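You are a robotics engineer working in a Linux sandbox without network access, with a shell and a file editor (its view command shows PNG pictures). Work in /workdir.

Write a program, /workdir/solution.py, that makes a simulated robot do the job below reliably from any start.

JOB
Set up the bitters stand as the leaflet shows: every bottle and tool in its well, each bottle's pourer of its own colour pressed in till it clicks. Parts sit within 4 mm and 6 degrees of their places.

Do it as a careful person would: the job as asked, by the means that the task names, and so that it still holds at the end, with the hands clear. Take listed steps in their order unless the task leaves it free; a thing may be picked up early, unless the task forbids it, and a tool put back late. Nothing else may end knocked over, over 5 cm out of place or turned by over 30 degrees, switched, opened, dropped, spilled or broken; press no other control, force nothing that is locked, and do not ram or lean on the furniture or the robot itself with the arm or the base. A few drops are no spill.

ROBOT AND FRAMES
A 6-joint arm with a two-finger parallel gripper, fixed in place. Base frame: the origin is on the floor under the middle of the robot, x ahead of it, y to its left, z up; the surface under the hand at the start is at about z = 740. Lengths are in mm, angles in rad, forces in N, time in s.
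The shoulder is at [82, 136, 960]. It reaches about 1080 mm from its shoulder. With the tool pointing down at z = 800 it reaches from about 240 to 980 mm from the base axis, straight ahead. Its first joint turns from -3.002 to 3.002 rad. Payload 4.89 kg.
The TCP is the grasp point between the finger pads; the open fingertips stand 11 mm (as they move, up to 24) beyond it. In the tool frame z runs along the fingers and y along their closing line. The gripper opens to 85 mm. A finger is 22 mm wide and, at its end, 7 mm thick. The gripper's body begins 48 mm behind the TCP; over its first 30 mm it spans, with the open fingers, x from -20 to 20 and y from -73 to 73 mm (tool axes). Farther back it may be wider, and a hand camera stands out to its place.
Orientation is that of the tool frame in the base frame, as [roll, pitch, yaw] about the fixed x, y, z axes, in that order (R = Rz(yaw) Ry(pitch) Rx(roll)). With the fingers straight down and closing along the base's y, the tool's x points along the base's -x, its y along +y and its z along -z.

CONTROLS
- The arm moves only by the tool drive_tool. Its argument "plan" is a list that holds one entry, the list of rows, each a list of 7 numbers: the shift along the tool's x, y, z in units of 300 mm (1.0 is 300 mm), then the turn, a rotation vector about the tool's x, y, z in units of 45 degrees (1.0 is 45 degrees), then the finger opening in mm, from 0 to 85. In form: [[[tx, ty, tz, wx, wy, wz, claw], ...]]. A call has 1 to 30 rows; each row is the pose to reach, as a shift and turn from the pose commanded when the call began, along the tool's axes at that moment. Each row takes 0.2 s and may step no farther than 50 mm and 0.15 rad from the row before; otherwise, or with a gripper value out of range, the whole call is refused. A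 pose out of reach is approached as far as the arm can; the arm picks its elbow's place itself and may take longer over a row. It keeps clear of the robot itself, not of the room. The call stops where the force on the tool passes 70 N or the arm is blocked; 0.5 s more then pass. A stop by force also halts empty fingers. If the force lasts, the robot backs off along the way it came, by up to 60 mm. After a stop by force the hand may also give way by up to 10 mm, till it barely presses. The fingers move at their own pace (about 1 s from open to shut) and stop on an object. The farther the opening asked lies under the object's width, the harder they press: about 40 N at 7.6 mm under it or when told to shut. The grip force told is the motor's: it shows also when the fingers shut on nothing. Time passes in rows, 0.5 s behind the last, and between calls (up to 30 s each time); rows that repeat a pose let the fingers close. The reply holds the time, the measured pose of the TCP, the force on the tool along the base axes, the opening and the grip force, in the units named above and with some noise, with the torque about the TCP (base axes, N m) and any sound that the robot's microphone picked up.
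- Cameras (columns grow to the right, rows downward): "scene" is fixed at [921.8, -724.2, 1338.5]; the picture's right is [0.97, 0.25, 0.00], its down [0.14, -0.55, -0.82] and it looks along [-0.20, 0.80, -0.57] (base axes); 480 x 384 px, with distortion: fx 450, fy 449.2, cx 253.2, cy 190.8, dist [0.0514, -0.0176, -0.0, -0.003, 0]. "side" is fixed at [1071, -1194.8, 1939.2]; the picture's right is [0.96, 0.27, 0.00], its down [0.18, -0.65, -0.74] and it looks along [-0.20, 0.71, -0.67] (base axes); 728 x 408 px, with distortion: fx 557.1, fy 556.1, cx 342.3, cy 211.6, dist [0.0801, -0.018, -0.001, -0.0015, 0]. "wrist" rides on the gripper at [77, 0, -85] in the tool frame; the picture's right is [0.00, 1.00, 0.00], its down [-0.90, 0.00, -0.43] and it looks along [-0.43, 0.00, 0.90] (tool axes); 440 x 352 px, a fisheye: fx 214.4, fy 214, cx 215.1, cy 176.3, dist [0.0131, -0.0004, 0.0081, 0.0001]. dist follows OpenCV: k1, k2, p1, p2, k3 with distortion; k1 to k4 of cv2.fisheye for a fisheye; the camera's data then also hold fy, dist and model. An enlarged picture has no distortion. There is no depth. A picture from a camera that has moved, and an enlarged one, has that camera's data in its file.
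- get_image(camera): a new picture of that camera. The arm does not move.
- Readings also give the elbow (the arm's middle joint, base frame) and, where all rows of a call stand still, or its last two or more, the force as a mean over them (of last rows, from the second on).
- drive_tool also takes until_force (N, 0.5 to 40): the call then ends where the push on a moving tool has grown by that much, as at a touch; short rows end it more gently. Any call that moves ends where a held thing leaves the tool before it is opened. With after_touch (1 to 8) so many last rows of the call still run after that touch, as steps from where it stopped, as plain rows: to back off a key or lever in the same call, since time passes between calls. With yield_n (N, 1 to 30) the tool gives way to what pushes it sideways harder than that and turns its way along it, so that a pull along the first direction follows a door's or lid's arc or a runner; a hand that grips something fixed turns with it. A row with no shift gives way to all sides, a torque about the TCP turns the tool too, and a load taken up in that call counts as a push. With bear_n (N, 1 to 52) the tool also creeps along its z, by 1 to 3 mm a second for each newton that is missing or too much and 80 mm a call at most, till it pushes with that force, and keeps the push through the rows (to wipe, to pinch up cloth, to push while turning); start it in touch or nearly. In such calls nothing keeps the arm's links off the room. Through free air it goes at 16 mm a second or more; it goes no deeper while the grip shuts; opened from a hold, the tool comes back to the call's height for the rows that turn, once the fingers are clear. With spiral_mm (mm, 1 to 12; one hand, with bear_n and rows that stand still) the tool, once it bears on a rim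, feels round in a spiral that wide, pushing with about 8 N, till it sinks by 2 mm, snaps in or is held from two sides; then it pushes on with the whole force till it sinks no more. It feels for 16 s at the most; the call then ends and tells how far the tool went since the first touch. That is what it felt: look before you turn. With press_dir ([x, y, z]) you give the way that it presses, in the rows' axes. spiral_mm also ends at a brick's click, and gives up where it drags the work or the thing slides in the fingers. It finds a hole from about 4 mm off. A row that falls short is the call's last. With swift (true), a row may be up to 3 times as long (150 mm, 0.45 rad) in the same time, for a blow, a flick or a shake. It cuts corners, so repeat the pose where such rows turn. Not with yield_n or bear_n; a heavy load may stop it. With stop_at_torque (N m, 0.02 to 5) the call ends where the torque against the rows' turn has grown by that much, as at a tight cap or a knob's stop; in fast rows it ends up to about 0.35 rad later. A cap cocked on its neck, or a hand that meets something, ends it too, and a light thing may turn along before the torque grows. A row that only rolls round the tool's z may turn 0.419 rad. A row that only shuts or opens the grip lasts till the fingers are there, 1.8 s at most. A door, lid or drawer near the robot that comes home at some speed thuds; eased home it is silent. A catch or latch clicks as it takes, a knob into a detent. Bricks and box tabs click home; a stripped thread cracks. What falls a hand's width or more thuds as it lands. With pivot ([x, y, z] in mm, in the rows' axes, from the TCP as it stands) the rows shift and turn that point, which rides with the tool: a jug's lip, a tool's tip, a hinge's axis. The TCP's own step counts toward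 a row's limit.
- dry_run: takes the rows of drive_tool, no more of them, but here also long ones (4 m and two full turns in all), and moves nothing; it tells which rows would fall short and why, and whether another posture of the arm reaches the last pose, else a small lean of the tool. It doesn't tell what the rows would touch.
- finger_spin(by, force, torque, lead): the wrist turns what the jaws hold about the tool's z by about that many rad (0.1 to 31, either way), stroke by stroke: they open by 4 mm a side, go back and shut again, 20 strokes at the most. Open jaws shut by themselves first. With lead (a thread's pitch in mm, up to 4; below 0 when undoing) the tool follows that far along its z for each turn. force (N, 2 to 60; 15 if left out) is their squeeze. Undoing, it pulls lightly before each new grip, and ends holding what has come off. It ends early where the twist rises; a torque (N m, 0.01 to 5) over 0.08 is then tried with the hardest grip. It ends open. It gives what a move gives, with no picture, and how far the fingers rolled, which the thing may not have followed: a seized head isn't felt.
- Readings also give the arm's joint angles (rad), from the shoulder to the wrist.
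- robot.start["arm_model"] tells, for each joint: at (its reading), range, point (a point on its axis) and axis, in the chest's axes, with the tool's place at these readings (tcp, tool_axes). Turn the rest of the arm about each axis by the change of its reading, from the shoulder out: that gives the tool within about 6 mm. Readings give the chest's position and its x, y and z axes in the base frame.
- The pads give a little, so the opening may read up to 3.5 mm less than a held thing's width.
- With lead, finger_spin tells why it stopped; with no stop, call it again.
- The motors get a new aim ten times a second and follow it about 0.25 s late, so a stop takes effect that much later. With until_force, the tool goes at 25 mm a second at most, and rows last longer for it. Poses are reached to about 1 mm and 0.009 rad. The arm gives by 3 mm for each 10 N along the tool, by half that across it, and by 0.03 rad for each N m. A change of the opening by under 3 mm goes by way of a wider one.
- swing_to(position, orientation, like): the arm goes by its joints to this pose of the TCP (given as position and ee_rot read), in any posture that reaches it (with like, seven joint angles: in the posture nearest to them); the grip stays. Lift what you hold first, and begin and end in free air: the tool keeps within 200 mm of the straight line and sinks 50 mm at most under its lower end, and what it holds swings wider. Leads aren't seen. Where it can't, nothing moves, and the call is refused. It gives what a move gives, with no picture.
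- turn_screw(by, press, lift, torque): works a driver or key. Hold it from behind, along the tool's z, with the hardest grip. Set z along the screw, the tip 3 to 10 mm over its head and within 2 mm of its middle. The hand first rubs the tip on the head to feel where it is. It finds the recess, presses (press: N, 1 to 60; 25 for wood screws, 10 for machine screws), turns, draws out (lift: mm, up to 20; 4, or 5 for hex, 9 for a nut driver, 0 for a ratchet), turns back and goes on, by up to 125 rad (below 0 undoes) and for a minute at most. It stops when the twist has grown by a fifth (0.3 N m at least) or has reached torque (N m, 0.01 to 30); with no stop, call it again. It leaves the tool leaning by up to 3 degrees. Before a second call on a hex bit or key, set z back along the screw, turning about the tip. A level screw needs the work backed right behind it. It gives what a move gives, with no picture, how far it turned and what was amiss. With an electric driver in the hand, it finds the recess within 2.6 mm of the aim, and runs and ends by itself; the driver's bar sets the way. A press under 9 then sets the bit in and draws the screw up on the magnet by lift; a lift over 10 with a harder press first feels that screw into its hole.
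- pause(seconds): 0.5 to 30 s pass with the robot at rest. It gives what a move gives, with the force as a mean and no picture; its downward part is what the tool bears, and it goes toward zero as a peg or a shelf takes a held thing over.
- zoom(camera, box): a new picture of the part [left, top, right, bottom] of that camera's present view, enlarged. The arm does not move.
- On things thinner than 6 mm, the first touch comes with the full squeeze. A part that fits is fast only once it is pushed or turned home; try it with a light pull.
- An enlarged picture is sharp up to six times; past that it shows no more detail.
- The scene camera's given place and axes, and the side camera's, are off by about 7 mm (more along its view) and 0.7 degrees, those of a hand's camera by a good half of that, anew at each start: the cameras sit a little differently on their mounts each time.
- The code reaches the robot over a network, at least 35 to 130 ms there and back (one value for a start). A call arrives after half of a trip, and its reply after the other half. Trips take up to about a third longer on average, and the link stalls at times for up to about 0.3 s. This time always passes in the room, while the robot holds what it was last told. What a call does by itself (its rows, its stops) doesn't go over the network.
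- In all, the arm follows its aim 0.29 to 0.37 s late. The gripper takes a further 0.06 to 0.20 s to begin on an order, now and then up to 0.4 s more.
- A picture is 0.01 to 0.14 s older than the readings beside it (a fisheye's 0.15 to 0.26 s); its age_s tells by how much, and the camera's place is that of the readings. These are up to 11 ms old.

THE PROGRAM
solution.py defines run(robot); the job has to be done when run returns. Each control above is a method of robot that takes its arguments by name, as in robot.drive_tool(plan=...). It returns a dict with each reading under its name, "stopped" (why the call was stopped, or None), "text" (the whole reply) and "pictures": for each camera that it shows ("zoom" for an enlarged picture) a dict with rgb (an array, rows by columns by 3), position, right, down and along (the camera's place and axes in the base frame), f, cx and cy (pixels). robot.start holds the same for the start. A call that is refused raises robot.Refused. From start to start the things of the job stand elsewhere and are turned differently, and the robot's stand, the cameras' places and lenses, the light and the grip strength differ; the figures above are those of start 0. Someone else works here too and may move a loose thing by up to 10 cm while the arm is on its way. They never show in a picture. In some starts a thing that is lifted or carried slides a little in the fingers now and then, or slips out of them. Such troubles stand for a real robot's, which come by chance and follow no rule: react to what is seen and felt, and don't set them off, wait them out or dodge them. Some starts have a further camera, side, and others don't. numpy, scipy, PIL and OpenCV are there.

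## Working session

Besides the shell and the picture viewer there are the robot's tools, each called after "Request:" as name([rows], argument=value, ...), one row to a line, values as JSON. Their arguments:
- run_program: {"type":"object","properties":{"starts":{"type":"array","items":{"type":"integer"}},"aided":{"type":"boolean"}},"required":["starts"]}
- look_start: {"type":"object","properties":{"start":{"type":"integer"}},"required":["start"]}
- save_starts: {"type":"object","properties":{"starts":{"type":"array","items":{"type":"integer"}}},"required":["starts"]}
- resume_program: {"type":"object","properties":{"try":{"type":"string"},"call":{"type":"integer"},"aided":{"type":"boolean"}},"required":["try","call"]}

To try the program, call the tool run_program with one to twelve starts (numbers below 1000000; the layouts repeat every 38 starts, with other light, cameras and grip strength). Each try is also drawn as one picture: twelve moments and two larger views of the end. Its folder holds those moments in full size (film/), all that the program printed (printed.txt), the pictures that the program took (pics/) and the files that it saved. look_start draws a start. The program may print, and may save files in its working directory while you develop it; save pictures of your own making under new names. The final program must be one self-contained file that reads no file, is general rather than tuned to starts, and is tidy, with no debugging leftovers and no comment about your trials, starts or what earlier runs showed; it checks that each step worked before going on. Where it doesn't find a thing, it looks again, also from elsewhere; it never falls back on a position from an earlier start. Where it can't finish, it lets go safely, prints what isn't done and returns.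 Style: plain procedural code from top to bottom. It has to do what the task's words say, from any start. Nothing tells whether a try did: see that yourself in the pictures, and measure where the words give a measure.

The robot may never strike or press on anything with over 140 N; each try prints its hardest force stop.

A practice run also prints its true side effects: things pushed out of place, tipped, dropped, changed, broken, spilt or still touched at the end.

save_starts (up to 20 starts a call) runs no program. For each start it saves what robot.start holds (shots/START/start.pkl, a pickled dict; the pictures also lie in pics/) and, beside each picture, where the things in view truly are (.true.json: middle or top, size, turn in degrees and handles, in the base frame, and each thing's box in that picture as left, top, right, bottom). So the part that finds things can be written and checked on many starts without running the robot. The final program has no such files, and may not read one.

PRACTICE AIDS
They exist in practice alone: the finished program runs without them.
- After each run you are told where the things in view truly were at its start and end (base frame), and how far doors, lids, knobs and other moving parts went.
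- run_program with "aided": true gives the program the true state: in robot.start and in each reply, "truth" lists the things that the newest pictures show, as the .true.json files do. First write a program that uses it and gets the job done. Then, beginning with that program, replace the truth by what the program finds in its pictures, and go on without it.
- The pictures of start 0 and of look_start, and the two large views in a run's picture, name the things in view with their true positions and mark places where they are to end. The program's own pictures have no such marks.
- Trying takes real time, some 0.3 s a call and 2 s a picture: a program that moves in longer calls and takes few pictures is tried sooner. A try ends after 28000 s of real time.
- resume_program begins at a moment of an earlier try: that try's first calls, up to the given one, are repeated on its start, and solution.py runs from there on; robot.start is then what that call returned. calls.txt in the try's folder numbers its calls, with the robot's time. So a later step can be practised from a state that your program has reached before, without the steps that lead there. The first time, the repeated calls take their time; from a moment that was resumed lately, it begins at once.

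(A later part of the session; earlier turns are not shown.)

Request:
run_program(starts=[1520,1560,1599,1638,1679,1723,1765,1809,1848,1899,1910,1943])

```text
start 1520: the program ran to its end; ended at 956 s after 441 calls; force stops 0; side effects: none; picture: runs/021_start1520/film.png
truly, at the start (base frame, mm): bitters stand middle [784.0, 81.0, 760.0], turned -43.0 degrees; small orange bottle middle [557.0, 107.0, 802.0], turned 179.0 degrees; small green bottle middle [545.0, 211.0, 802.0], turned -42.0 degrees; small purple bottle middle [625.0, 57.0, 802.0], turned -42.0 degrees; small blue bottle middle [472.0, 158.0, 802.0], turned -156.0 degrees; thimble measure middle [818.0, -175.0, 778.0], turned 54.0 degrees; citrus mister middle [959.0, -207.0, 791.0], turned -46.0 degrees; wooden muddler middle [847.0, -242.0, 808.0], turned 142.0 degrees; orange pourer middle [769.0, -134.0, 773.0], turned 13.0 degrees; green pourer middle [908.0, -163.0, 773.0], turned -78.0 degrees; purple pourer middle [908.0, -56.0, 759.0], turned 157.0 degrees; blue pourer middle [898.0, -293.0, 773.0], turned -132.0 degrees
truly, at the end (base frame, mm): bitters stand middle [784.0, 81.0, 760.0], turned -43.0 degrees; small orange bottle middle [726.0, 190.0, 810.0], turned -179.0 degrees; small green bottle middle [782.0, 135.0, 810.0], turned -40.0 degrees; small purple bottle middle [838.0, 82.0, 810.0], turned -129.0 degrees; small blue bottle middle [896.0, 28.0, 810.0], turned -154.0 degrees; thimble measure middle [698.0, 101.0, 786.0], turned 71.0 degrees; citrus mister middle [755.0, 48.0, 799.0], turned -60.0 degrees; wooden muddler middle [810.0, -6.0, 816.0], turned 158.0 degrees; orange pourer middle [726.0, 190.0, 889.0], turned -43.0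 degrees; green pourer middle [782.0, 135.0, 889.0], turned -45.0 degrees; purple pourer middle [838.0, 82.0, 889.0], turned -43.0 degrees; blue pourer middle [896.0, 28.0, 889.0], turned -44.0 degrees; bitters leaflet middle [1021.0, 123.0, 873.0], turned -45.0 degrees; pourer block middle [990.0, -106.0, 753.0], turned -45.0 degrees
Done: all parts are in their places.

start 1560: the program ran to its end; ended at 940 s after 378 calls; force stops 0; side effects: none; picture: runs/021_start1560/film.png
truly, at the start (base frame, mm): bitters stand middle [785.0, -14.0, 760.0], turned -45.0 degrees; small orange bottle middle [515.0, -14.0, 802.0], turned 65.0 degrees; small green bottle middle [641.0, 143.0, 802.0], turned -173.0 degrees; small purple bottle middle [744.0, 237.0, 802.0], turned 174.0 degrees; small blue bottle middle [531.0, 87.0, 802.0], turned 52.0 degrees; thimble measure middle [693.0, -141.0, 778.0], turned -74.0 degrees; citrus mister middle [905.0, -269.0, 791.0], turned -73.0 degrees; wooden muddler middle [863.0, -297.0, 808.0], turned 135.0 degrees; orange pourer middle [889.0, -341.0, 773.0], turned -58.0 degrees; green pourer middle [961.0, -75.0, 755.0], turned 176.0 degrees; purple pourer middle [762.0, -236.0, 773.0], turned 50.0 degrees; blue pourer middle [1037.0, -190.0, 782.0], turned -58.0 degrees
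truly, at the end (base frame, mm): bitters stand middle [785.0, -14.0, 760.0], turned -45.0 degrees; small orange bottle middle [728.0, 96.0, 810.0], turned 87.0 degrees; small green bottle middle [783.0, 41.0, 810.0], turned 173.0 degrees; small purple bottle middle [840.0, -15.0, 810.0], turned 163.0 degrees; small blue bottle middle [894.0, -69.0, 810.0], turned 48.0 degrees; thimble measure middle [698.0, 9.0, 786.0], turned -74.0 degrees; citrus mister middle [752.0, -47.0, 799.0], turned -73.0 degrees; wooden muddler middle [809.0, -102.0, 816.0], turned 135.0 degrees; orange pourer middle [728.0, 96.0, 889.0], turned -45.0 degrees; green pourer middle [783.0, 41.0, 889.0], turned -45.0 degrees; purple pourer middle [840.0, -15.0, 889.0], turned -45.0 degrees; blue pourer middle [894.0, -69.0, 889.0], turned -45.0 degrees; bitters leaflet middle [1034.0, 48.0, 873.0], turned -44.0 degrees; pourer block middle [989.0, -179.0, 753.0], turned -57.0 degrees
Done: all parts are in their places.

start 1599: the program ran to its end; ended at 1085 s after 439 calls; force stops 0; side effects: none; picture: runs/021_start1599/film.png
truly, at the start (base frame, mm): bitters stand middle [714.0, -85.0, 760.0], turned -45.0 degrees; small orange bottle middle [709.0, -298.0, 802.0], turned -178.0 degrees; small green bottle middle [758.0, 160.0, 802.0], turned 26.0 degrees; small purple bottle middle [554.0, -137.0, 802.0], turned 7.0 degrees; small blue bottle middle [588.0, 124.0, 802.0], turned -38.0 degrees; thimble measure middle [604.0, -224.0, 778.0], turned 68.0 degrees; citrus mister middle [824.0, -426.0, 791.0], turned -178.0 degrees; wooden muddler middle [740.0, -370.0, 808.0], turned 134.0 degrees; orange pourer middle [816.0, -219.0, 771.0], turned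 156.0 degrees; green pourer middle [919.0, -198.0, 782.0], turned -45.0 degrees; purple pourer middle [787.0, -327.0, 773.0], turned -173.0 degrees; blue pourer middle [991.0, -285.0, 773.0], turned 64.0 degrees
truly, at the end (base frame, mm): bitters stand middle [714.0, -85.0, 760.0], turned -45.0 degrees; small orange bottle middle [658.0, 23.0, 810.0], turned -145.0 degrees; small green bottle middle [714.0, -32.0, 810.0], turned 12.0 degrees; small purple bottle middle [767.0, -86.0, 810.0], turned 78.0 degrees; small blue bottle middle [824.0, -141.0, 810.0], turned -52.0 degrees; thimble measure middle [626.0, -62.0, 786.0], turned 82.0 degrees; citrus mister middle [682.0, -117.0, 799.0], turned -141.0 degrees; wooden muddler middle [737.0, -173.0, 816.0], turned 149.0 degrees; orange pourer middle [658.0, 23.0, 889.0], turned -45.0 degrees; green pourer middle [714.0, -32.0, 889.0], turned -45.0 degrees; purple pourer middle [767.0, -86.0, 889.0], turned -44.0 degrees; blue pourer middle [824.0, -141.0, 889.0], turned -46.0 degrees; bitters leaflet middle [959.0, -32.0, 873.0], turned -44.0 degrees; pourer block middle [919.0, -247.0, 753.0], turned -45.0 degrees
Done: all parts are in their places.

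start 1638: the program ran to its end; ended at 926 s after 348 calls; force stops 0; side effects: none; picture: runs/021_start1638/film.png
truly, at the start (base frame, mm): bitters stand middle [643.0, 57.0, 760.0], turned -45.0 degrees; small orange bottle middle [666.0, 329.0, 802.0], turned 11.0 degrees; small green bottle middle [432.0, 54.0, 802.0], turned -28.0 degrees; small purple bottle middle [503.0, -8.0, 802.0], turned 57.0 degrees; small blue bottle middle [389.0, 220.0, 802.0], turned -19.0 degrees; thimble measure middle [671.0, -175.0, 778.0], turned -29.0 degrees; citrus mister middle [570.0, -59.0, 791.0], turned -150.0 degrees; wooden muddler middle [730.0, -213.0, 808.0], turned 133.0 degrees; orange pourer middle [799.0, -248.0, 773.0], turned 73.0 degrees; green pourer middle [917.0, -162.0, 773.0], turned 121.0 degrees; purple pourer middle [742.0, -303.0, 773.0], turned -78.0 degrees; blue pourer middle [788.0, -217.0, 755.0], turned -41.0 degrees
truly, at the end (base frame, mm): bitters stand middle [643.0, 57.0, 760.0], turned -45.0 degrees; small orange bottle middle [588.0, 165.0, 810.0], turned 12.0 degrees; small green bottle middle [642.0, 111.0, 810.0], turned -13.0 degrees; small purple bottle middle [697.0, 56.0, 810.0], turned 73.0 degrees; small blue bottle middle [753.0, 0.0, 810.0], turned -33.0 degrees; thimble measure middle [557.0, 80.0, 786.0], turned 1.0 degrees; citrus mister middle [611.0, 24.0, 799.0], turned -120.0 degrees; wooden muddler middle [666.0, -31.0, 816.0], turned 148.0 degrees; orange pourer middle [588.0, 165.0, 889.0], turned -45.0 degrees; green pourer middle [642.0, 111.0, 889.0], turned -45.0 degrees; purple pourer middle [697.0, 56.0, 889.0], turned -45.0 degrees; blue pourer middle [753.0, 0.0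, 889.0], turned -44.0 degrees; bitters leaflet middle [860.0, 132.0, 873.0], turned -45.0 degrees; pourer block middle [846.0, -102.0, 753.0], turned -44.0 degrees; syrup pump unit middle [984.0, 388.0, 794.0], turned -135.0 degrees
Done: all parts are in their places.

start 1679: the program ran to its end; ended at 959 s after 371 calls; force stops 0; side effects: none; picture: runs/021_start1679/film.png
truly, at the start (base frame, mm): bitters stand middle [611.0, -32.0, 760.0], turned -46.0 degrees; small orange bottle middle [534.0, -159.0, 802.0], turned -179.0 degrees; small green bottle middle [413.0, 174.0, 802.0], turned -170.0 degrees; small purple bottle middle [452.0, -60.0, 802.0], turned -156.0 degrees; small blue bottle middle [532.0, 185.0, 802.0], turned 77.0 degrees; thimble measure middle [621.0, -228.0, 778.0], turned 98.0 degrees; citrus mister middle [738.0, -233.0, 791.0], turned 133.0 degrees; wooden muddler middle [793.0, -294.0, 808.0], turned 107.0 degrees; orange pourer middle [701.0, -292.0, 773.0], turned -40.0 degrees; green pourer middle [940.0, -208.0, 773.0], turned 140.0 degrees; purple pourer middle [772.0, -61.0, 755.0], turned -142.0 degrees; blue pourer middle [885.0, -185.0, 782.0], turned -49.0 degrees; bitters leaflet middle [890.0, 47.0, 873.0], turned -44.0 degrees
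truly, at the end (base frame, mm): bitters stand middle [611.0, -32.0, 760.0], turned -46.0 degrees; small orange bottle middle [557.0, 80.0, 810.0], turned -151.0 degrees; small green bottle middle [610.0, 22.0, 810.0], turned 174.0 degrees; small purple bottle middle [664.0, -33.0, 810.0], turned -143.0 degrees; small blue bottle middle [720.0, -89.0, 810.0], turned 60.0 degrees; thimble measure middle [525.0, -6.0, 786.0], turned 111.0 degrees; citrus mister middle [579.0, -62.0, 799.0], turned 146.0 degrees; wooden muddler middle [633.0, -118.0, 816.0], turned 121.0 degrees; orange pourer middle [557.0, 80.0, 889.0], turned -46.0 degrees; green pourer middle [610.0, 22.0, 889.0], turned -47.0 degrees; purple pourer middle [664.0, -33.0, 889.0], turned -46.0 degrees; blue pourer middle [720.0, -89.0, 889.0], turned -46.0 degrees; pourer block middle [836.0, -182.0, 753.0], turned -49.0 degrees; bitters leaflet middle [890.0, 47.0, 873.0], turned -44.0 degrees
Done: all parts are in their places.

start 1723: the program ran to its end; ended at 886 s after 358 calls; force stops 0; side effects: none; picture: runs/021_start1723/film.png
truly, at the start (base frame, mm): bitters stand middle [678.0, 38.0, 760.0], turned -45.0 degrees; small orange bottle middle [437.0, 80.0, 802.0], turned 63.0 degrees; small green bottle middle [593.0, 290.0, 802.0], turned 153.0 degrees; small purple bottle middle [518.0, 242.0, 802.0], turned -155.0 degrees; small blue bottle middle [548.0, -22.0, 802.0], turned -50.0 degrees; thimble measure middle [763.0, -193.0, 778.0], turned 148.0 degrees; citrus mister middle [592.0, -122.0, 791.0], turned -81.0 degrees; wooden muddler middle [715.0, -161.0, 808.0], turned 125.0 degrees; orange pourer middle [668.0, -189.0, 773.0], turned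 46.0 degrees; green pourer middle [796.0, -106.0, 756.0], turned -153.0 degrees; purple pourer middle [785.0, -305.0, 773.0], turned 155.0 degrees; blue pourer middle [832.0, -247.0, 773.0], turned 150.0 degrees
truly, at the end (base frame, mm): bitters stand middle [678.0, 38.0, 760.0], turned -45.0 degrees; small orange bottle middle [624.0, 149.0, 810.0], turned 76.0 degrees; small green bottle middle [678.0, 92.0, 810.0], turned 142.0 degrees; small purple bottle middle [733.0, 37.0, 810.0], turned -170.0 degrees; small blue bottle middle [786.0, -18.0, 810.0], turned -31.0 degrees; thimble measure middle [591.0, 63.0, 786.0], turned 178.0 degrees; citrus mister middle [646.0, 7.0, 799.0], turned -66.0 degrees; wooden muddler middle [701.0, -50.0, 816.0], turned 140.0 degrees; orange pourer middle [624.0, 149.0, 889.0], turned -45.0 degrees; green pourer middle [678.0, 92.0, 889.0], turned -45.0 degrees; purple pourer middle [733.0, 37.0, 889.0], turned -45.0 degrees; blue pourer middle [786.0, -18.0, 889.0], turned -46.0 degrees; bitters leaflet middle [883.0, 125.0, 873.0], turned -43.0 degrees; pourer block middle [898.0, -148.0, 753.0], turned -50.0 degrees
Done: all parts are in their places.

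start 1765: the program ran to its end; ended at 1104 s after 417 calls; force stops 0; side effects: none; picture: runs/021_start1765/film.png
truly, at the start (base frame, mm): bitters stand middle [655.0, -13.0, 760.0], turned -46.0 degrees; small orange bottle middle [674.0, 214.0, 802.0], turned 60.0 degrees; small green bottle middle [545.0, 220.0, 802.0], turned 88.0 degrees; small purple bottle middle [494.0, -68.0, 802.0], turned 78.0 degrees; small blue bottle middle [380.0, 120.0, 802.0], turned 58.0 degrees; thimble measure middle [633.0, -268.0, 778.0], turned 83.0 degrees; citrus mister middle [582.0, -209.0, 791.0], turned 5.0 degrees; wooden muddler middle [711.0, -304.0, 808.0], turned 151.0 degrees; orange pourer middle [788.0, -283.0, 773.0], turned 126.0 degrees; green pourer middle [641.0, -186.0, 773.0], turned 71.0 degrees; purple pourer middle [692.0, -257.0, 755.0], turned 118.0 degrees; blue pourer middle [784.0, -227.0, 755.0], turned 12.0 degrees; bitters leaflet middle [884.0, 51.0, 873.0], turned -44.0 degrees
truly, at the end (base frame, mm): bitters stand middle [655.0, -13.0, 760.0], turned -46.0 degrees; small orange bottle middle [601.0, 98.0, 810.0], turned 59.0 degrees; small green bottle middle [654.0, 42.0, 810.0], turned 87.0 degrees; small purple bottle middle [708.0, -15.0, 810.0], turned 91.0 degrees; small blue bottle middle [763.0, -70.0, 810.0], turned 58.0 degrees; thimble measure middle [567.0, 12.0, 786.0], turned 113.0 degrees; citrus mister middle [622.0, -45.0, 799.0], turned 19.0 degrees; wooden muddler middle [677.0, -99.0, 816.0], turned 165.0 degrees; orange pourer middle [601.0, 98.0, 889.0], turned -47.0 degrees; green pourer middle [654.0, 42.0, 889.0], turned -46.0 degrees; purple pourer middle [708.0, -15.0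, 889.0], turned -44.0 degrees; blue pourer middle [763.0, -70.0, 889.0], turned -47.0 degrees; bitters leaflet middle [884.0, 51.0, 873.0], turned -44.0 degrees; pourer block middle [846.0, -170.0, 753.0], turned -46.0 degrees
Done: all parts are in their places.

start 1809: the program ran to its end; ended at 868 s after 370 calls; force stops 0; side effects: none; picture: runs/021_start1809/film.png
truly, at the start (base frame, mm): bitters stand middle [688.0, 104.0, 760.0], turned -47.0 degrees; small orange bottle middle [623.0, 329.0, 802.0], turned -123.0 degrees; small green bottle middle [525.0, 66.0, 802.0], turned -151.0 degrees; small purple bottle middle [549.0, 278.0, 802.0], turned -161.0 degrees; small blue bottle middle [438.0, 141.0, 802.0], turned 141.0 degrees; thimble measure middle [822.0, -211.0, 778.0], turned -175.0 degrees; citrus mister middle [671.0, -130.0, 791.0], turned 92.0 degrees; wooden muddler middle [748.0, -131.0, 808.0], turned 149.0 degrees; orange pourer middle [749.0, -231.0, 773.0], turned -34.0 degrees; green pourer middle [835.0, -161.0, 755.0], turned 122.0 degrees; purple pourer middle [542.0, -45.0, 773.0], turned -100.0 degrees; blue pourer middle [933.0, -59.0, 782.0], turned -43.0 degrees
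truly, at the end (base frame, mm): bitters stand middle [688.0, 104.0, 760.0], turned -47.0 degrees; small orange bottle middle [638.0, 217.0, 810.0], turned -125.0 degrees; small green bottle middle [690.0, 158.0, 810.0], turned -139.0 degrees; small purple bottle middle [742.0, 101.0, 810.0], turned -179.0 degrees; small blue bottle middle [794.0, 44.0, 810.0], turned 154.0 degrees; thimble measure middle [603.0, 132.0, 786.0], turned -147.0 degrees; citrus mister middle [656.0, 74.0, 799.0], turned 104.0 degrees; wooden muddler middle [708.0, 16.0, 816.0], turned 161.0 degrees; orange pourer middle [638.0, 217.0, 889.0], turned -47.0 degrees; green pourer middle [690.0, 158.0, 889.0], turned -50.0 degrees; purple pourer middle [742.0, 101.0, 889.0], turned -47.0 degrees; blue pourer middle [794.0, 44.0, 889.0], turned -47.0 degrees; bitters leaflet middle [912.0, 177.0, 873.0], turned -45.0 degrees; pourer block middle [883.0, -61.0, 753.0], turned -43.0 degrees
Done: all parts are in their places.

start 1848: the program ran to its end; ended at 1038 s after 408 calls; force stops 0; side effects: none; picture: runs/021_start1848/film.png
truly, at the start (base frame, mm): bitters stand middle [713.0, 128.0, 760.0], turned -46.0 degrees; small orange bottle middle [715.0, 424.0, 802.0], turned -83.0 degrees; small green bottle middle [514.0, 116.0, 802.0], turned 174.0 degrees; small purple bottle middle [454.0, 175.0, 802.0], turned 104.0 degrees; small blue bottle middle [718.0, 314.0, 802.0], turned -24.0 degrees; thimble measure middle [582.0, 54.0, 778.0], turned -126.0 degrees; citrus mister middle [825.0, -225.0, 791.0], turned 135.0 degrees; wooden muddler middle [735.0, -155.0, 808.0], turned 138.0 degrees; orange pourer middle [616.0, -3.0, 773.0], turned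 -58.0 degrees; green pourer middle [812.0, -100.0, 773.0], turned -155.0 degrees; purple pourer middle [893.0, -133.0, 773.0], turned -66.0 degrees; blue pourer middle [779.0, -43.0, 755.0], turned -72.0 degrees; bitters leaflet middle [963.0, 192.0, 873.0], turned -44.0 degrees
truly, at the end (base frame, mm): bitters stand middle [713.0, 128.0, 760.0], turned -46.0 degrees; small orange bottle middle [660.0, 238.0, 810.0], turned -84.0 degrees; small green bottle middle [713.0, 183.0, 810.0], turned 170.0 degrees; small purple bottle middle [767.0, 128.0, 810.0], turned 103.0 degrees; small blue bottle middle [820.0, 72.0, 810.0], turned -30.0 degrees; thimble measure middle [627.0, 153.0, 786.0], turned -111.0 degrees; citrus mister middle [681.0, 97.0, 799.0], turned 149.0 degrees; wooden muddler middle [735.0, 41.0, 816.0], turned 152.0 degrees; orange pourer middle [660.0, 238.0, 889.0], turned -46.0 degrees; green pourer middle [713.0, 183.0, 889.0], turned -46.0 degrees; purple pourer middle [767.0, 129.0, 889.0], turned -46.0 degrees; blue pourer middle [820.0, 72.0, 889.0], turned -46.0 degrees; bitters leaflet middle [963.0, 192.0, 873.0], turned -44.0 degrees; pourer block middle [919.0, -35.0, 753.0], turned -45.0 degrees; syrup pump unit middle [1054.0, 459.0, 794.0], turned -135.0 degrees
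Done: all parts are in their places.

start 1899: the program ran to its end; ended at 1045 s after 416 calls; force stops 0; side effects: none; picture: runs/021_start1899/film.png
truly, at the start (base frame, mm): bitters stand middle [608.0, 35.0, 760.0], turned -46.0 degrees; small orange bottle middle [607.0, -152.0, 802.0], turned -114.0 degrees; small green bottle middle [322.0, 137.0, 802.0], turned -28.0 degrees; small purple bottle middle [396.0, 21.0, 802.0], turned 52.0 degrees; small blue bottle middle [442.0, 158.0, 802.0], turned 47.0 degrees; thimble measure middle [732.0, -223.0, 778.0], turned 19.0 degrees; citrus mister middle [525.0, -92.0, 791.0], turned -176.0 degrees; wooden muddler middle [686.0, -186.0, 808.0], turned 144.0 degrees; orange pourer middle [877.0, -202.0, 773.0], turned 144.0 degrees; green pourer middle [753.0, -56.0, 771.0], turned -114.0 degrees; purple pourer middle [794.0, -269.0, 773.0], turned -172.0 degrees; blue pourer middle [857.0, -138.0, 782.0], turned -47.0 degrees; brown coupling middle [756.0, 424.0, 749.0], turned 136.0 degrees; green coupling middle [782.0, 383.0, 749.0], turned 136.0 degrees; bitters leaflet middle [843.0, 86.0, 873.0], turned -47.0 degrees
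truly, at the end (base frame, mm): bitters stand middle [608.0, 35.0, 760.0], turned -46.0 degrees; small orange bottle middle [553.0, 146.0, 810.0], turned 147.0 degrees; small green bottle middle [608.0, 91.0, 810.0], turned -14.0 degrees; small purple bottle middle [663.0, 33.0, 810.0], turned -53.0 degrees; small blue bottle middle [717.0, -23.0, 810.0], turned 32.0 degrees; thimble measure middle [521.0, 59.0, 786.0], turned 18.0 degrees; citrus mister middle [576.0, 4.0, 799.0], turned -177.0 degrees; wooden muddler middle [630.0, -53.0, 816.0], turned 158.0 degrees; orange pourer middle [553.0, 146.0, 889.0], turned -46.0 degrees; green pourer middle [608.0, 91.0, 889.0], turned -44.0 degrees; purple pourer middle [663.0, 33.0, 889.0], turned -46.0 degrees; blue pourer middle [717.0, -23.0, 889.0], turned -46.0 degrees; bitters leaflet middle [843.0, 86.0, 873.0], turned -47.0 degrees; pourer block middle [807.0, -136.0, 753.0], turned -47.0 degrees
Done: all parts are in their places.

start 1910: the program ran to its end; ended at 2134 s after 597 calls; force stops 0; side effects: none; picture: runs/021_start1910/film.png
truly, at the start (base frame, mm): bitters stand middle [544.0, -49.0, 760.0], turned 137.0 degrees; small orange bottle middle [354.0, 67.0, 802.0], turned -21.0 degrees; small green bottle middle [444.0, 268.0, 802.0], turned -140.0 degrees; small purple bottle middle [306.0, 140.0, 802.0], turned -105.0 degrees; small blue bottle middle [561.0, 135.0, 802.0], turned 62.0 degrees; thimble measure middle [700.0, -182.0, 778.0], turned 136.0 degrees; citrus mister middle [709.0, -321.0, 791.0], turned 123.0 degrees; wooden muddler middle [654.0, -222.0, 808.0], turned 111.0 degrees; orange pourer middle [708.0, 22.0, 773.0], turned -139.0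 degrees; green pourer middle [750.0, -14.0, 773.0], turned 137.0 degrees; purple pourer middle [753.0, -261.0, 773.0], turned 93.0 degrees; blue pourer middle [662.0, -290.0, 773.0], turned -137.0 degrees; bitters leaflet middle [834.0, 110.0, 873.0], turned -45.0 degrees; green coupling middle [782.0, 383.0, 749.0], turned 136.0 degrees
truly, at the end (base frame, mm): bitters stand middle [544.0, -49.0, 760.0], turned 137.0 degrees; small orange bottle middle [603.0, -158.0, 810.0], turned -35.0 degrees; small green bottle middle [546.0, -103.0, 810.0], turned -164.0 degrees; small purple bottle middle [489.0, -49.0, 810.0], turned -103.0 degrees; small blue bottle middle [434.0, 5.0, 810.0], turned 63.0 degrees; thimble measure middle [632.0, -70.0, 786.0], turned 138.0 degrees; citrus mister middle [575.0, -16.0, 799.0], turned 139.0 degrees; wooden muddler middle [518.0, 38.0, 816.0], turned 123.0 degrees; orange pourer middle [603.0, -158.0, 889.0], turned 137.0 degrees; green pourer middle [609.0, -121.0, 795.0], turned 81.0 degrees; purple pourer middle [489.0, -49.0, 889.0], turned 137.0 degrees; blue pourer middle [434.0, 5.0, 889.0], turned 137.0 degrees; pourer block middle [813.0, -141.0, 753.0], turned -45.0 degrees; bitters leaflet middle [834.0, 110.0, 873.0], turned -45.0 degrees
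Not done: green pourer

start 1943: the program ran to its end; ended at 763 s after 339 calls; force stops 0; side effects: none; picture: runs/021_start1943/film.png
truly, at the start (base frame, mm): bitters stand middle [726.0, 126.0, 760.0], turned -47.0 degrees; small orange bottle middle [798.0, 375.0, 802.0], turned 109.0 degrees; small green bottle middle [516.0, 283.0, 802.0], turned -1.0 degrees; small purple bottle middle [462.0, 180.0, 802.0], turned -78.0 degrees; small blue bottle middle [648.0, -17.0, 802.0], turned -135.0 degrees; thimble measure middle [723.0, -89.0, 778.0], turned 91.0 degrees; citrus mister middle [797.0, -138.0, 791.0], turned 168.0 degrees; wooden muddler middle [890.0, -209.0, 808.0], turned 109.0 degrees; orange pourer middle [831.0, -45.0, 773.0], turned 122.0 degrees; green pourer middle [896.0, 17.0, 773.0], turned 54.0 degrees; purple pourer middle [854.0, -165.0, 773.0], turned -33.0 degrees; blue pourer middle [849.0, -267.0, 773.0], turned 180.0 degrees
truly, at the end (base frame, mm): bitters stand middle [726.0, 126.0, 760.0], turned -47.0 degrees; small orange bottle middle [674.0, 237.0, 810.0], turned 107.0 degrees; small green bottle middle [727.0, 182.0, 810.0], turned -3.0 degrees; small purple bottle middle [780.0, 123.0, 810.0], turned -65.0 degrees; small blue bottle middle [833.0, 63.0, 810.0], turned -123.0 degrees; thimble measure middle [640.0, 151.0, 786.0], turned 89.0 degrees; citrus mister middle [692.0, 95.0, 799.0], turned -179.0 degrees; wooden muddler middle [747.0, 38.0, 816.0], turned 122.0 degrees; orange pourer middle [674.0, 237.0, 889.0], turned -48.0 degrees; green pourer middle [727.0, 182.0, 889.0], turned -47.0 degrees; purple pourer middle [780.0, 123.0, 889.0], turned -47.0 degrees;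 blue pourer middle [833.0, 63.0, 889.0], turned -47.0 degrees; bitters leaflet middle [990.0, 161.0, 873.0], turned -45.0 degrees; pourer block middle [955.0, -71.0, 753.0], turned -45.0 degrees
Done: all parts are in their places.
```

```bash
cd /workdir && md5sum solution.py && ls runs | tail -15 && ls runs/021_start1910 | head && cat runs/021_start1910/printed.txt | head -40 && ls runs/021_start1910/pics | wc -l
```

```text
965c738ae7603f88ff90ab6ef2f35d5e  solution.py
020_start242
020_start39
020_start477
021_start1520
021_start1560
021_start1599
021_start1638
021_start1679
021_start1723
021_start1765
021_start1809
021_start1848
021_start1899
021_start1910
021_start1943
calls.txt
film
film.png
pics
printed.txt
solution.py
Not done: green pourer
556
```

View /workdir/runs/021_start1910/film.png

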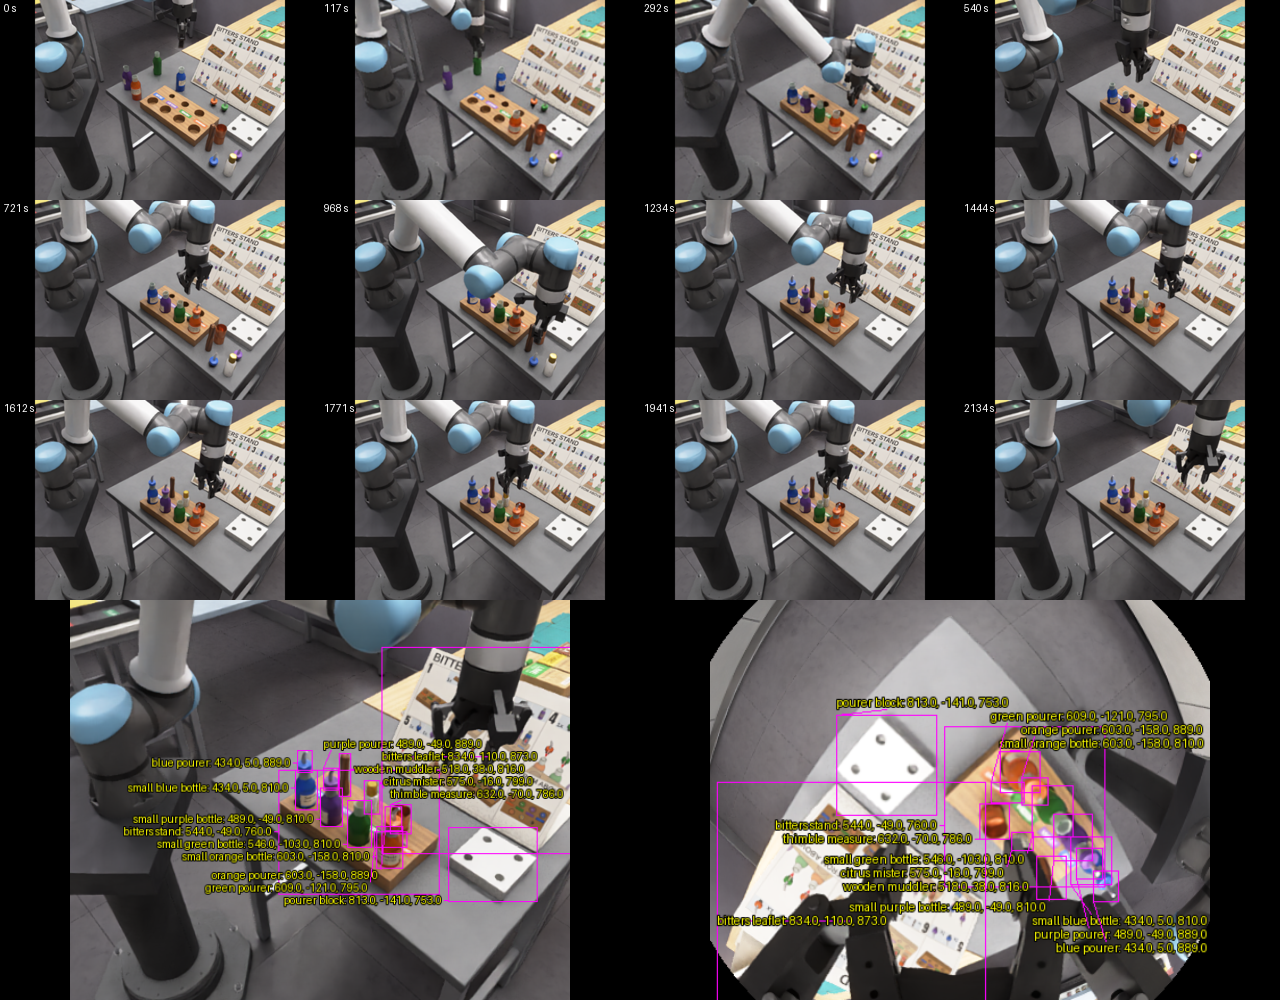

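```bash
cd /workdir && head -5 runs/021_start1910/calls.txt && awk 'NR>=90 && NR<=260' runs/021_start1910/calls.txt | cut -c1-150 | head -180; ls runs/021_start1910/pics | head -6
```

```text
1 1.7 s drive_tool
2 8.4 s drive_tool
3 10.8 s drive_tool
4 10.8 s get_image
5 11.0 s zoom
90 198.1 s drive_tool
91 198.2 s zoom
92 198.4 s get_image
93 200.2 s drive_tool
94 201.6 s drive_tool
95 202.7 s drive_tool
96 203.8 s drive_tool
97 206.5 s drive_tool
98 208.1 s drive_tool
99 210.0 s drive_tool
100 210.1 s zoom
101 213.7 s drive_tool
102 215.3 s drive_tool
103 215.3 s get_image
104 215.4 s get_image
105 216.1 s zoom
106 218.1 s drive_tool
107 219.4 s drive_tool
108 221.4 s drive_tool
109 223.8 s drive_tool
110 225.0 s drive_tool
111 226.1 s drive_tool
112 228.5 s drive_tool
113 230.2 s drive_tool
114 230.3 s zoom
115 241.7 s drive_tool
116 241.8 s zoom
117 242.1 s get_image
118 243.8 s drive_tool
119 245.0 s drive_tool
120 247.6 s drive_tool
121 249.2 s drive_tool
122 251.1 s drive_tool
123 251.2 s zoom
124 256.4 s drive_tool
125 258.1 s drive_tool
126 258.1 s get_image
127 258.3 s get_image
128 259.2 s zoom
129 265.7 s drive_tool
130 270.1 s drive_tool
131 275.2 s drive_tool
132 276.6 s drive_tool
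133 276.6 s get_image
134 277.2 s zoom
135 280.3 s drive_tool
136 281.6 s drive_tool
137 287.2 s drive_tool
138 288.4 s drive_tool
139 289.5 s drive_tool
140 291.9 s drive_tool
141 294.5 s drive_tool
142 296.2 s drive_tool
143 296.3 s zoom
144 313.8 s drive_tool
145 319.3 s drive_tool
146 319.3 s zoom
147 319.6 s get_image
148 321.4 s drive_tool
149 322.5 s drive_tool
150 323.7 s drive_tool
151 324.8 s drive_tool
152 326.0 s drive_tool
153 327.1 s drive_tool
154 328.3 s drive_tool
155 329.4 s drive_tool
156 331.5 s drive_tool
157 333.3 s drive_tool
158 335.2 s drive_tool
159 337.7 s drive_tool
160 337.7 s zoom
161 342.7 s drive_tool
162 344.2 s drive_tool
163 344.3 s get_image
164 344.5 s get_image
165 344.9 s zoom
166 347.3 s drive_tool
167 348.6 s drive_tool
168 354.2 s drive_tool
169 355.4 s drive_tool
170 357.8 s drive_tool
171 360.2 s drive_tool
172 361.9 s drive_tool
173 362.0 s zoom
174 371.7 s drive_tool
175 371.8 s zoom
176 387.3 s drive_tool
177 389.8 s drive_tool
178 389.8 s zoom
179 393.1 s get_image
180 395.0 s drive_tool
181 396.2 s drive_tool
182 397.3 s drive_tool
183 398.5 s drive_tool
184 399.6 s drive_tool
185 400.8 s drive_tool
186 401.9 s drive_tool
187 403.1 s drive_tool
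188 404.2 s drive_tool
189 405.2 s drive_tool
190 407.6 s drive_tool
191 409.6 s drive_tool
192 412.1 s pause
193 415.9 s drive_tool
194 415.9 s get_image
195 416.1 s get_image
196 420.6 s drive_tool
197 420.6 s get_image
198 425.2 s drive_tool
199 425.2 s get_image
200 429.9 s drive_tool
201 432.6 s drive_tool
202 432.7 s get_image
203 432.8 s get_image
204 451.2 s drive_tool
205 451.2 s get_image
206 451.4 s get_image
207 452.0 s zoom
208 469.2 s drive_tool
209 471.6 s drive_tool
210 471.6 s get_image
211 472.0 s zoom
212 492.3 s drive_tool
213 492.4 s get_image
214 492.7 s zoom
215 514.9 s drive_tool
216 518.6 s drive_tool
217 518.7 s get_image
218 519.1 s zoom
219 539.7 s drive_tool
220 539.8 s get_image
221 540.0 s get_image
222 544.5 s drive_tool
223 547.3 s drive_tool
224 547.3 s get_image
225 551.8 s drive_tool
226 551.9 s get_image
227 556.4 s drive_tool
228 556.4 s get_image
229 556.6 s get_image
230 562.1 s drive_tool
231 562.2 s get_image
232 562.4 s get_image
233 566.9 s drive_tool
234 567.0 s get_image
235 571.5 s drive_tool
236 571.5 s get_image
237 576.1 s drive_tool
238 578.9 s drive_tool
239 578.9 s get_image
240 579.1 s get_image
241 588.4 s drive_tool
242 588.4 s get_image
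243 588.6 s get_image
244 589.1 s zoom
245 597.5 s drive_tool
246 600.6 s drive_tool
247 600.7 s get_image
248 601.2 s zoom
249 633.1 s drive_tool
250 633.2 s get_image
251 633.3 s get_image
252 633.9 s zoom
253 643.2 s drive_tool
254 647.2 s drive_tool
255 647.2 s get_image
256 647.7 s zoom
257 679.6 s drive_tool
258 679.7 s get_image
259 679.8 s get_image
260 680.3 s zoom
000_scene.json
000_scene.png
000_side.json
000_side.png
000_wrist.json
000_wrist.png
```

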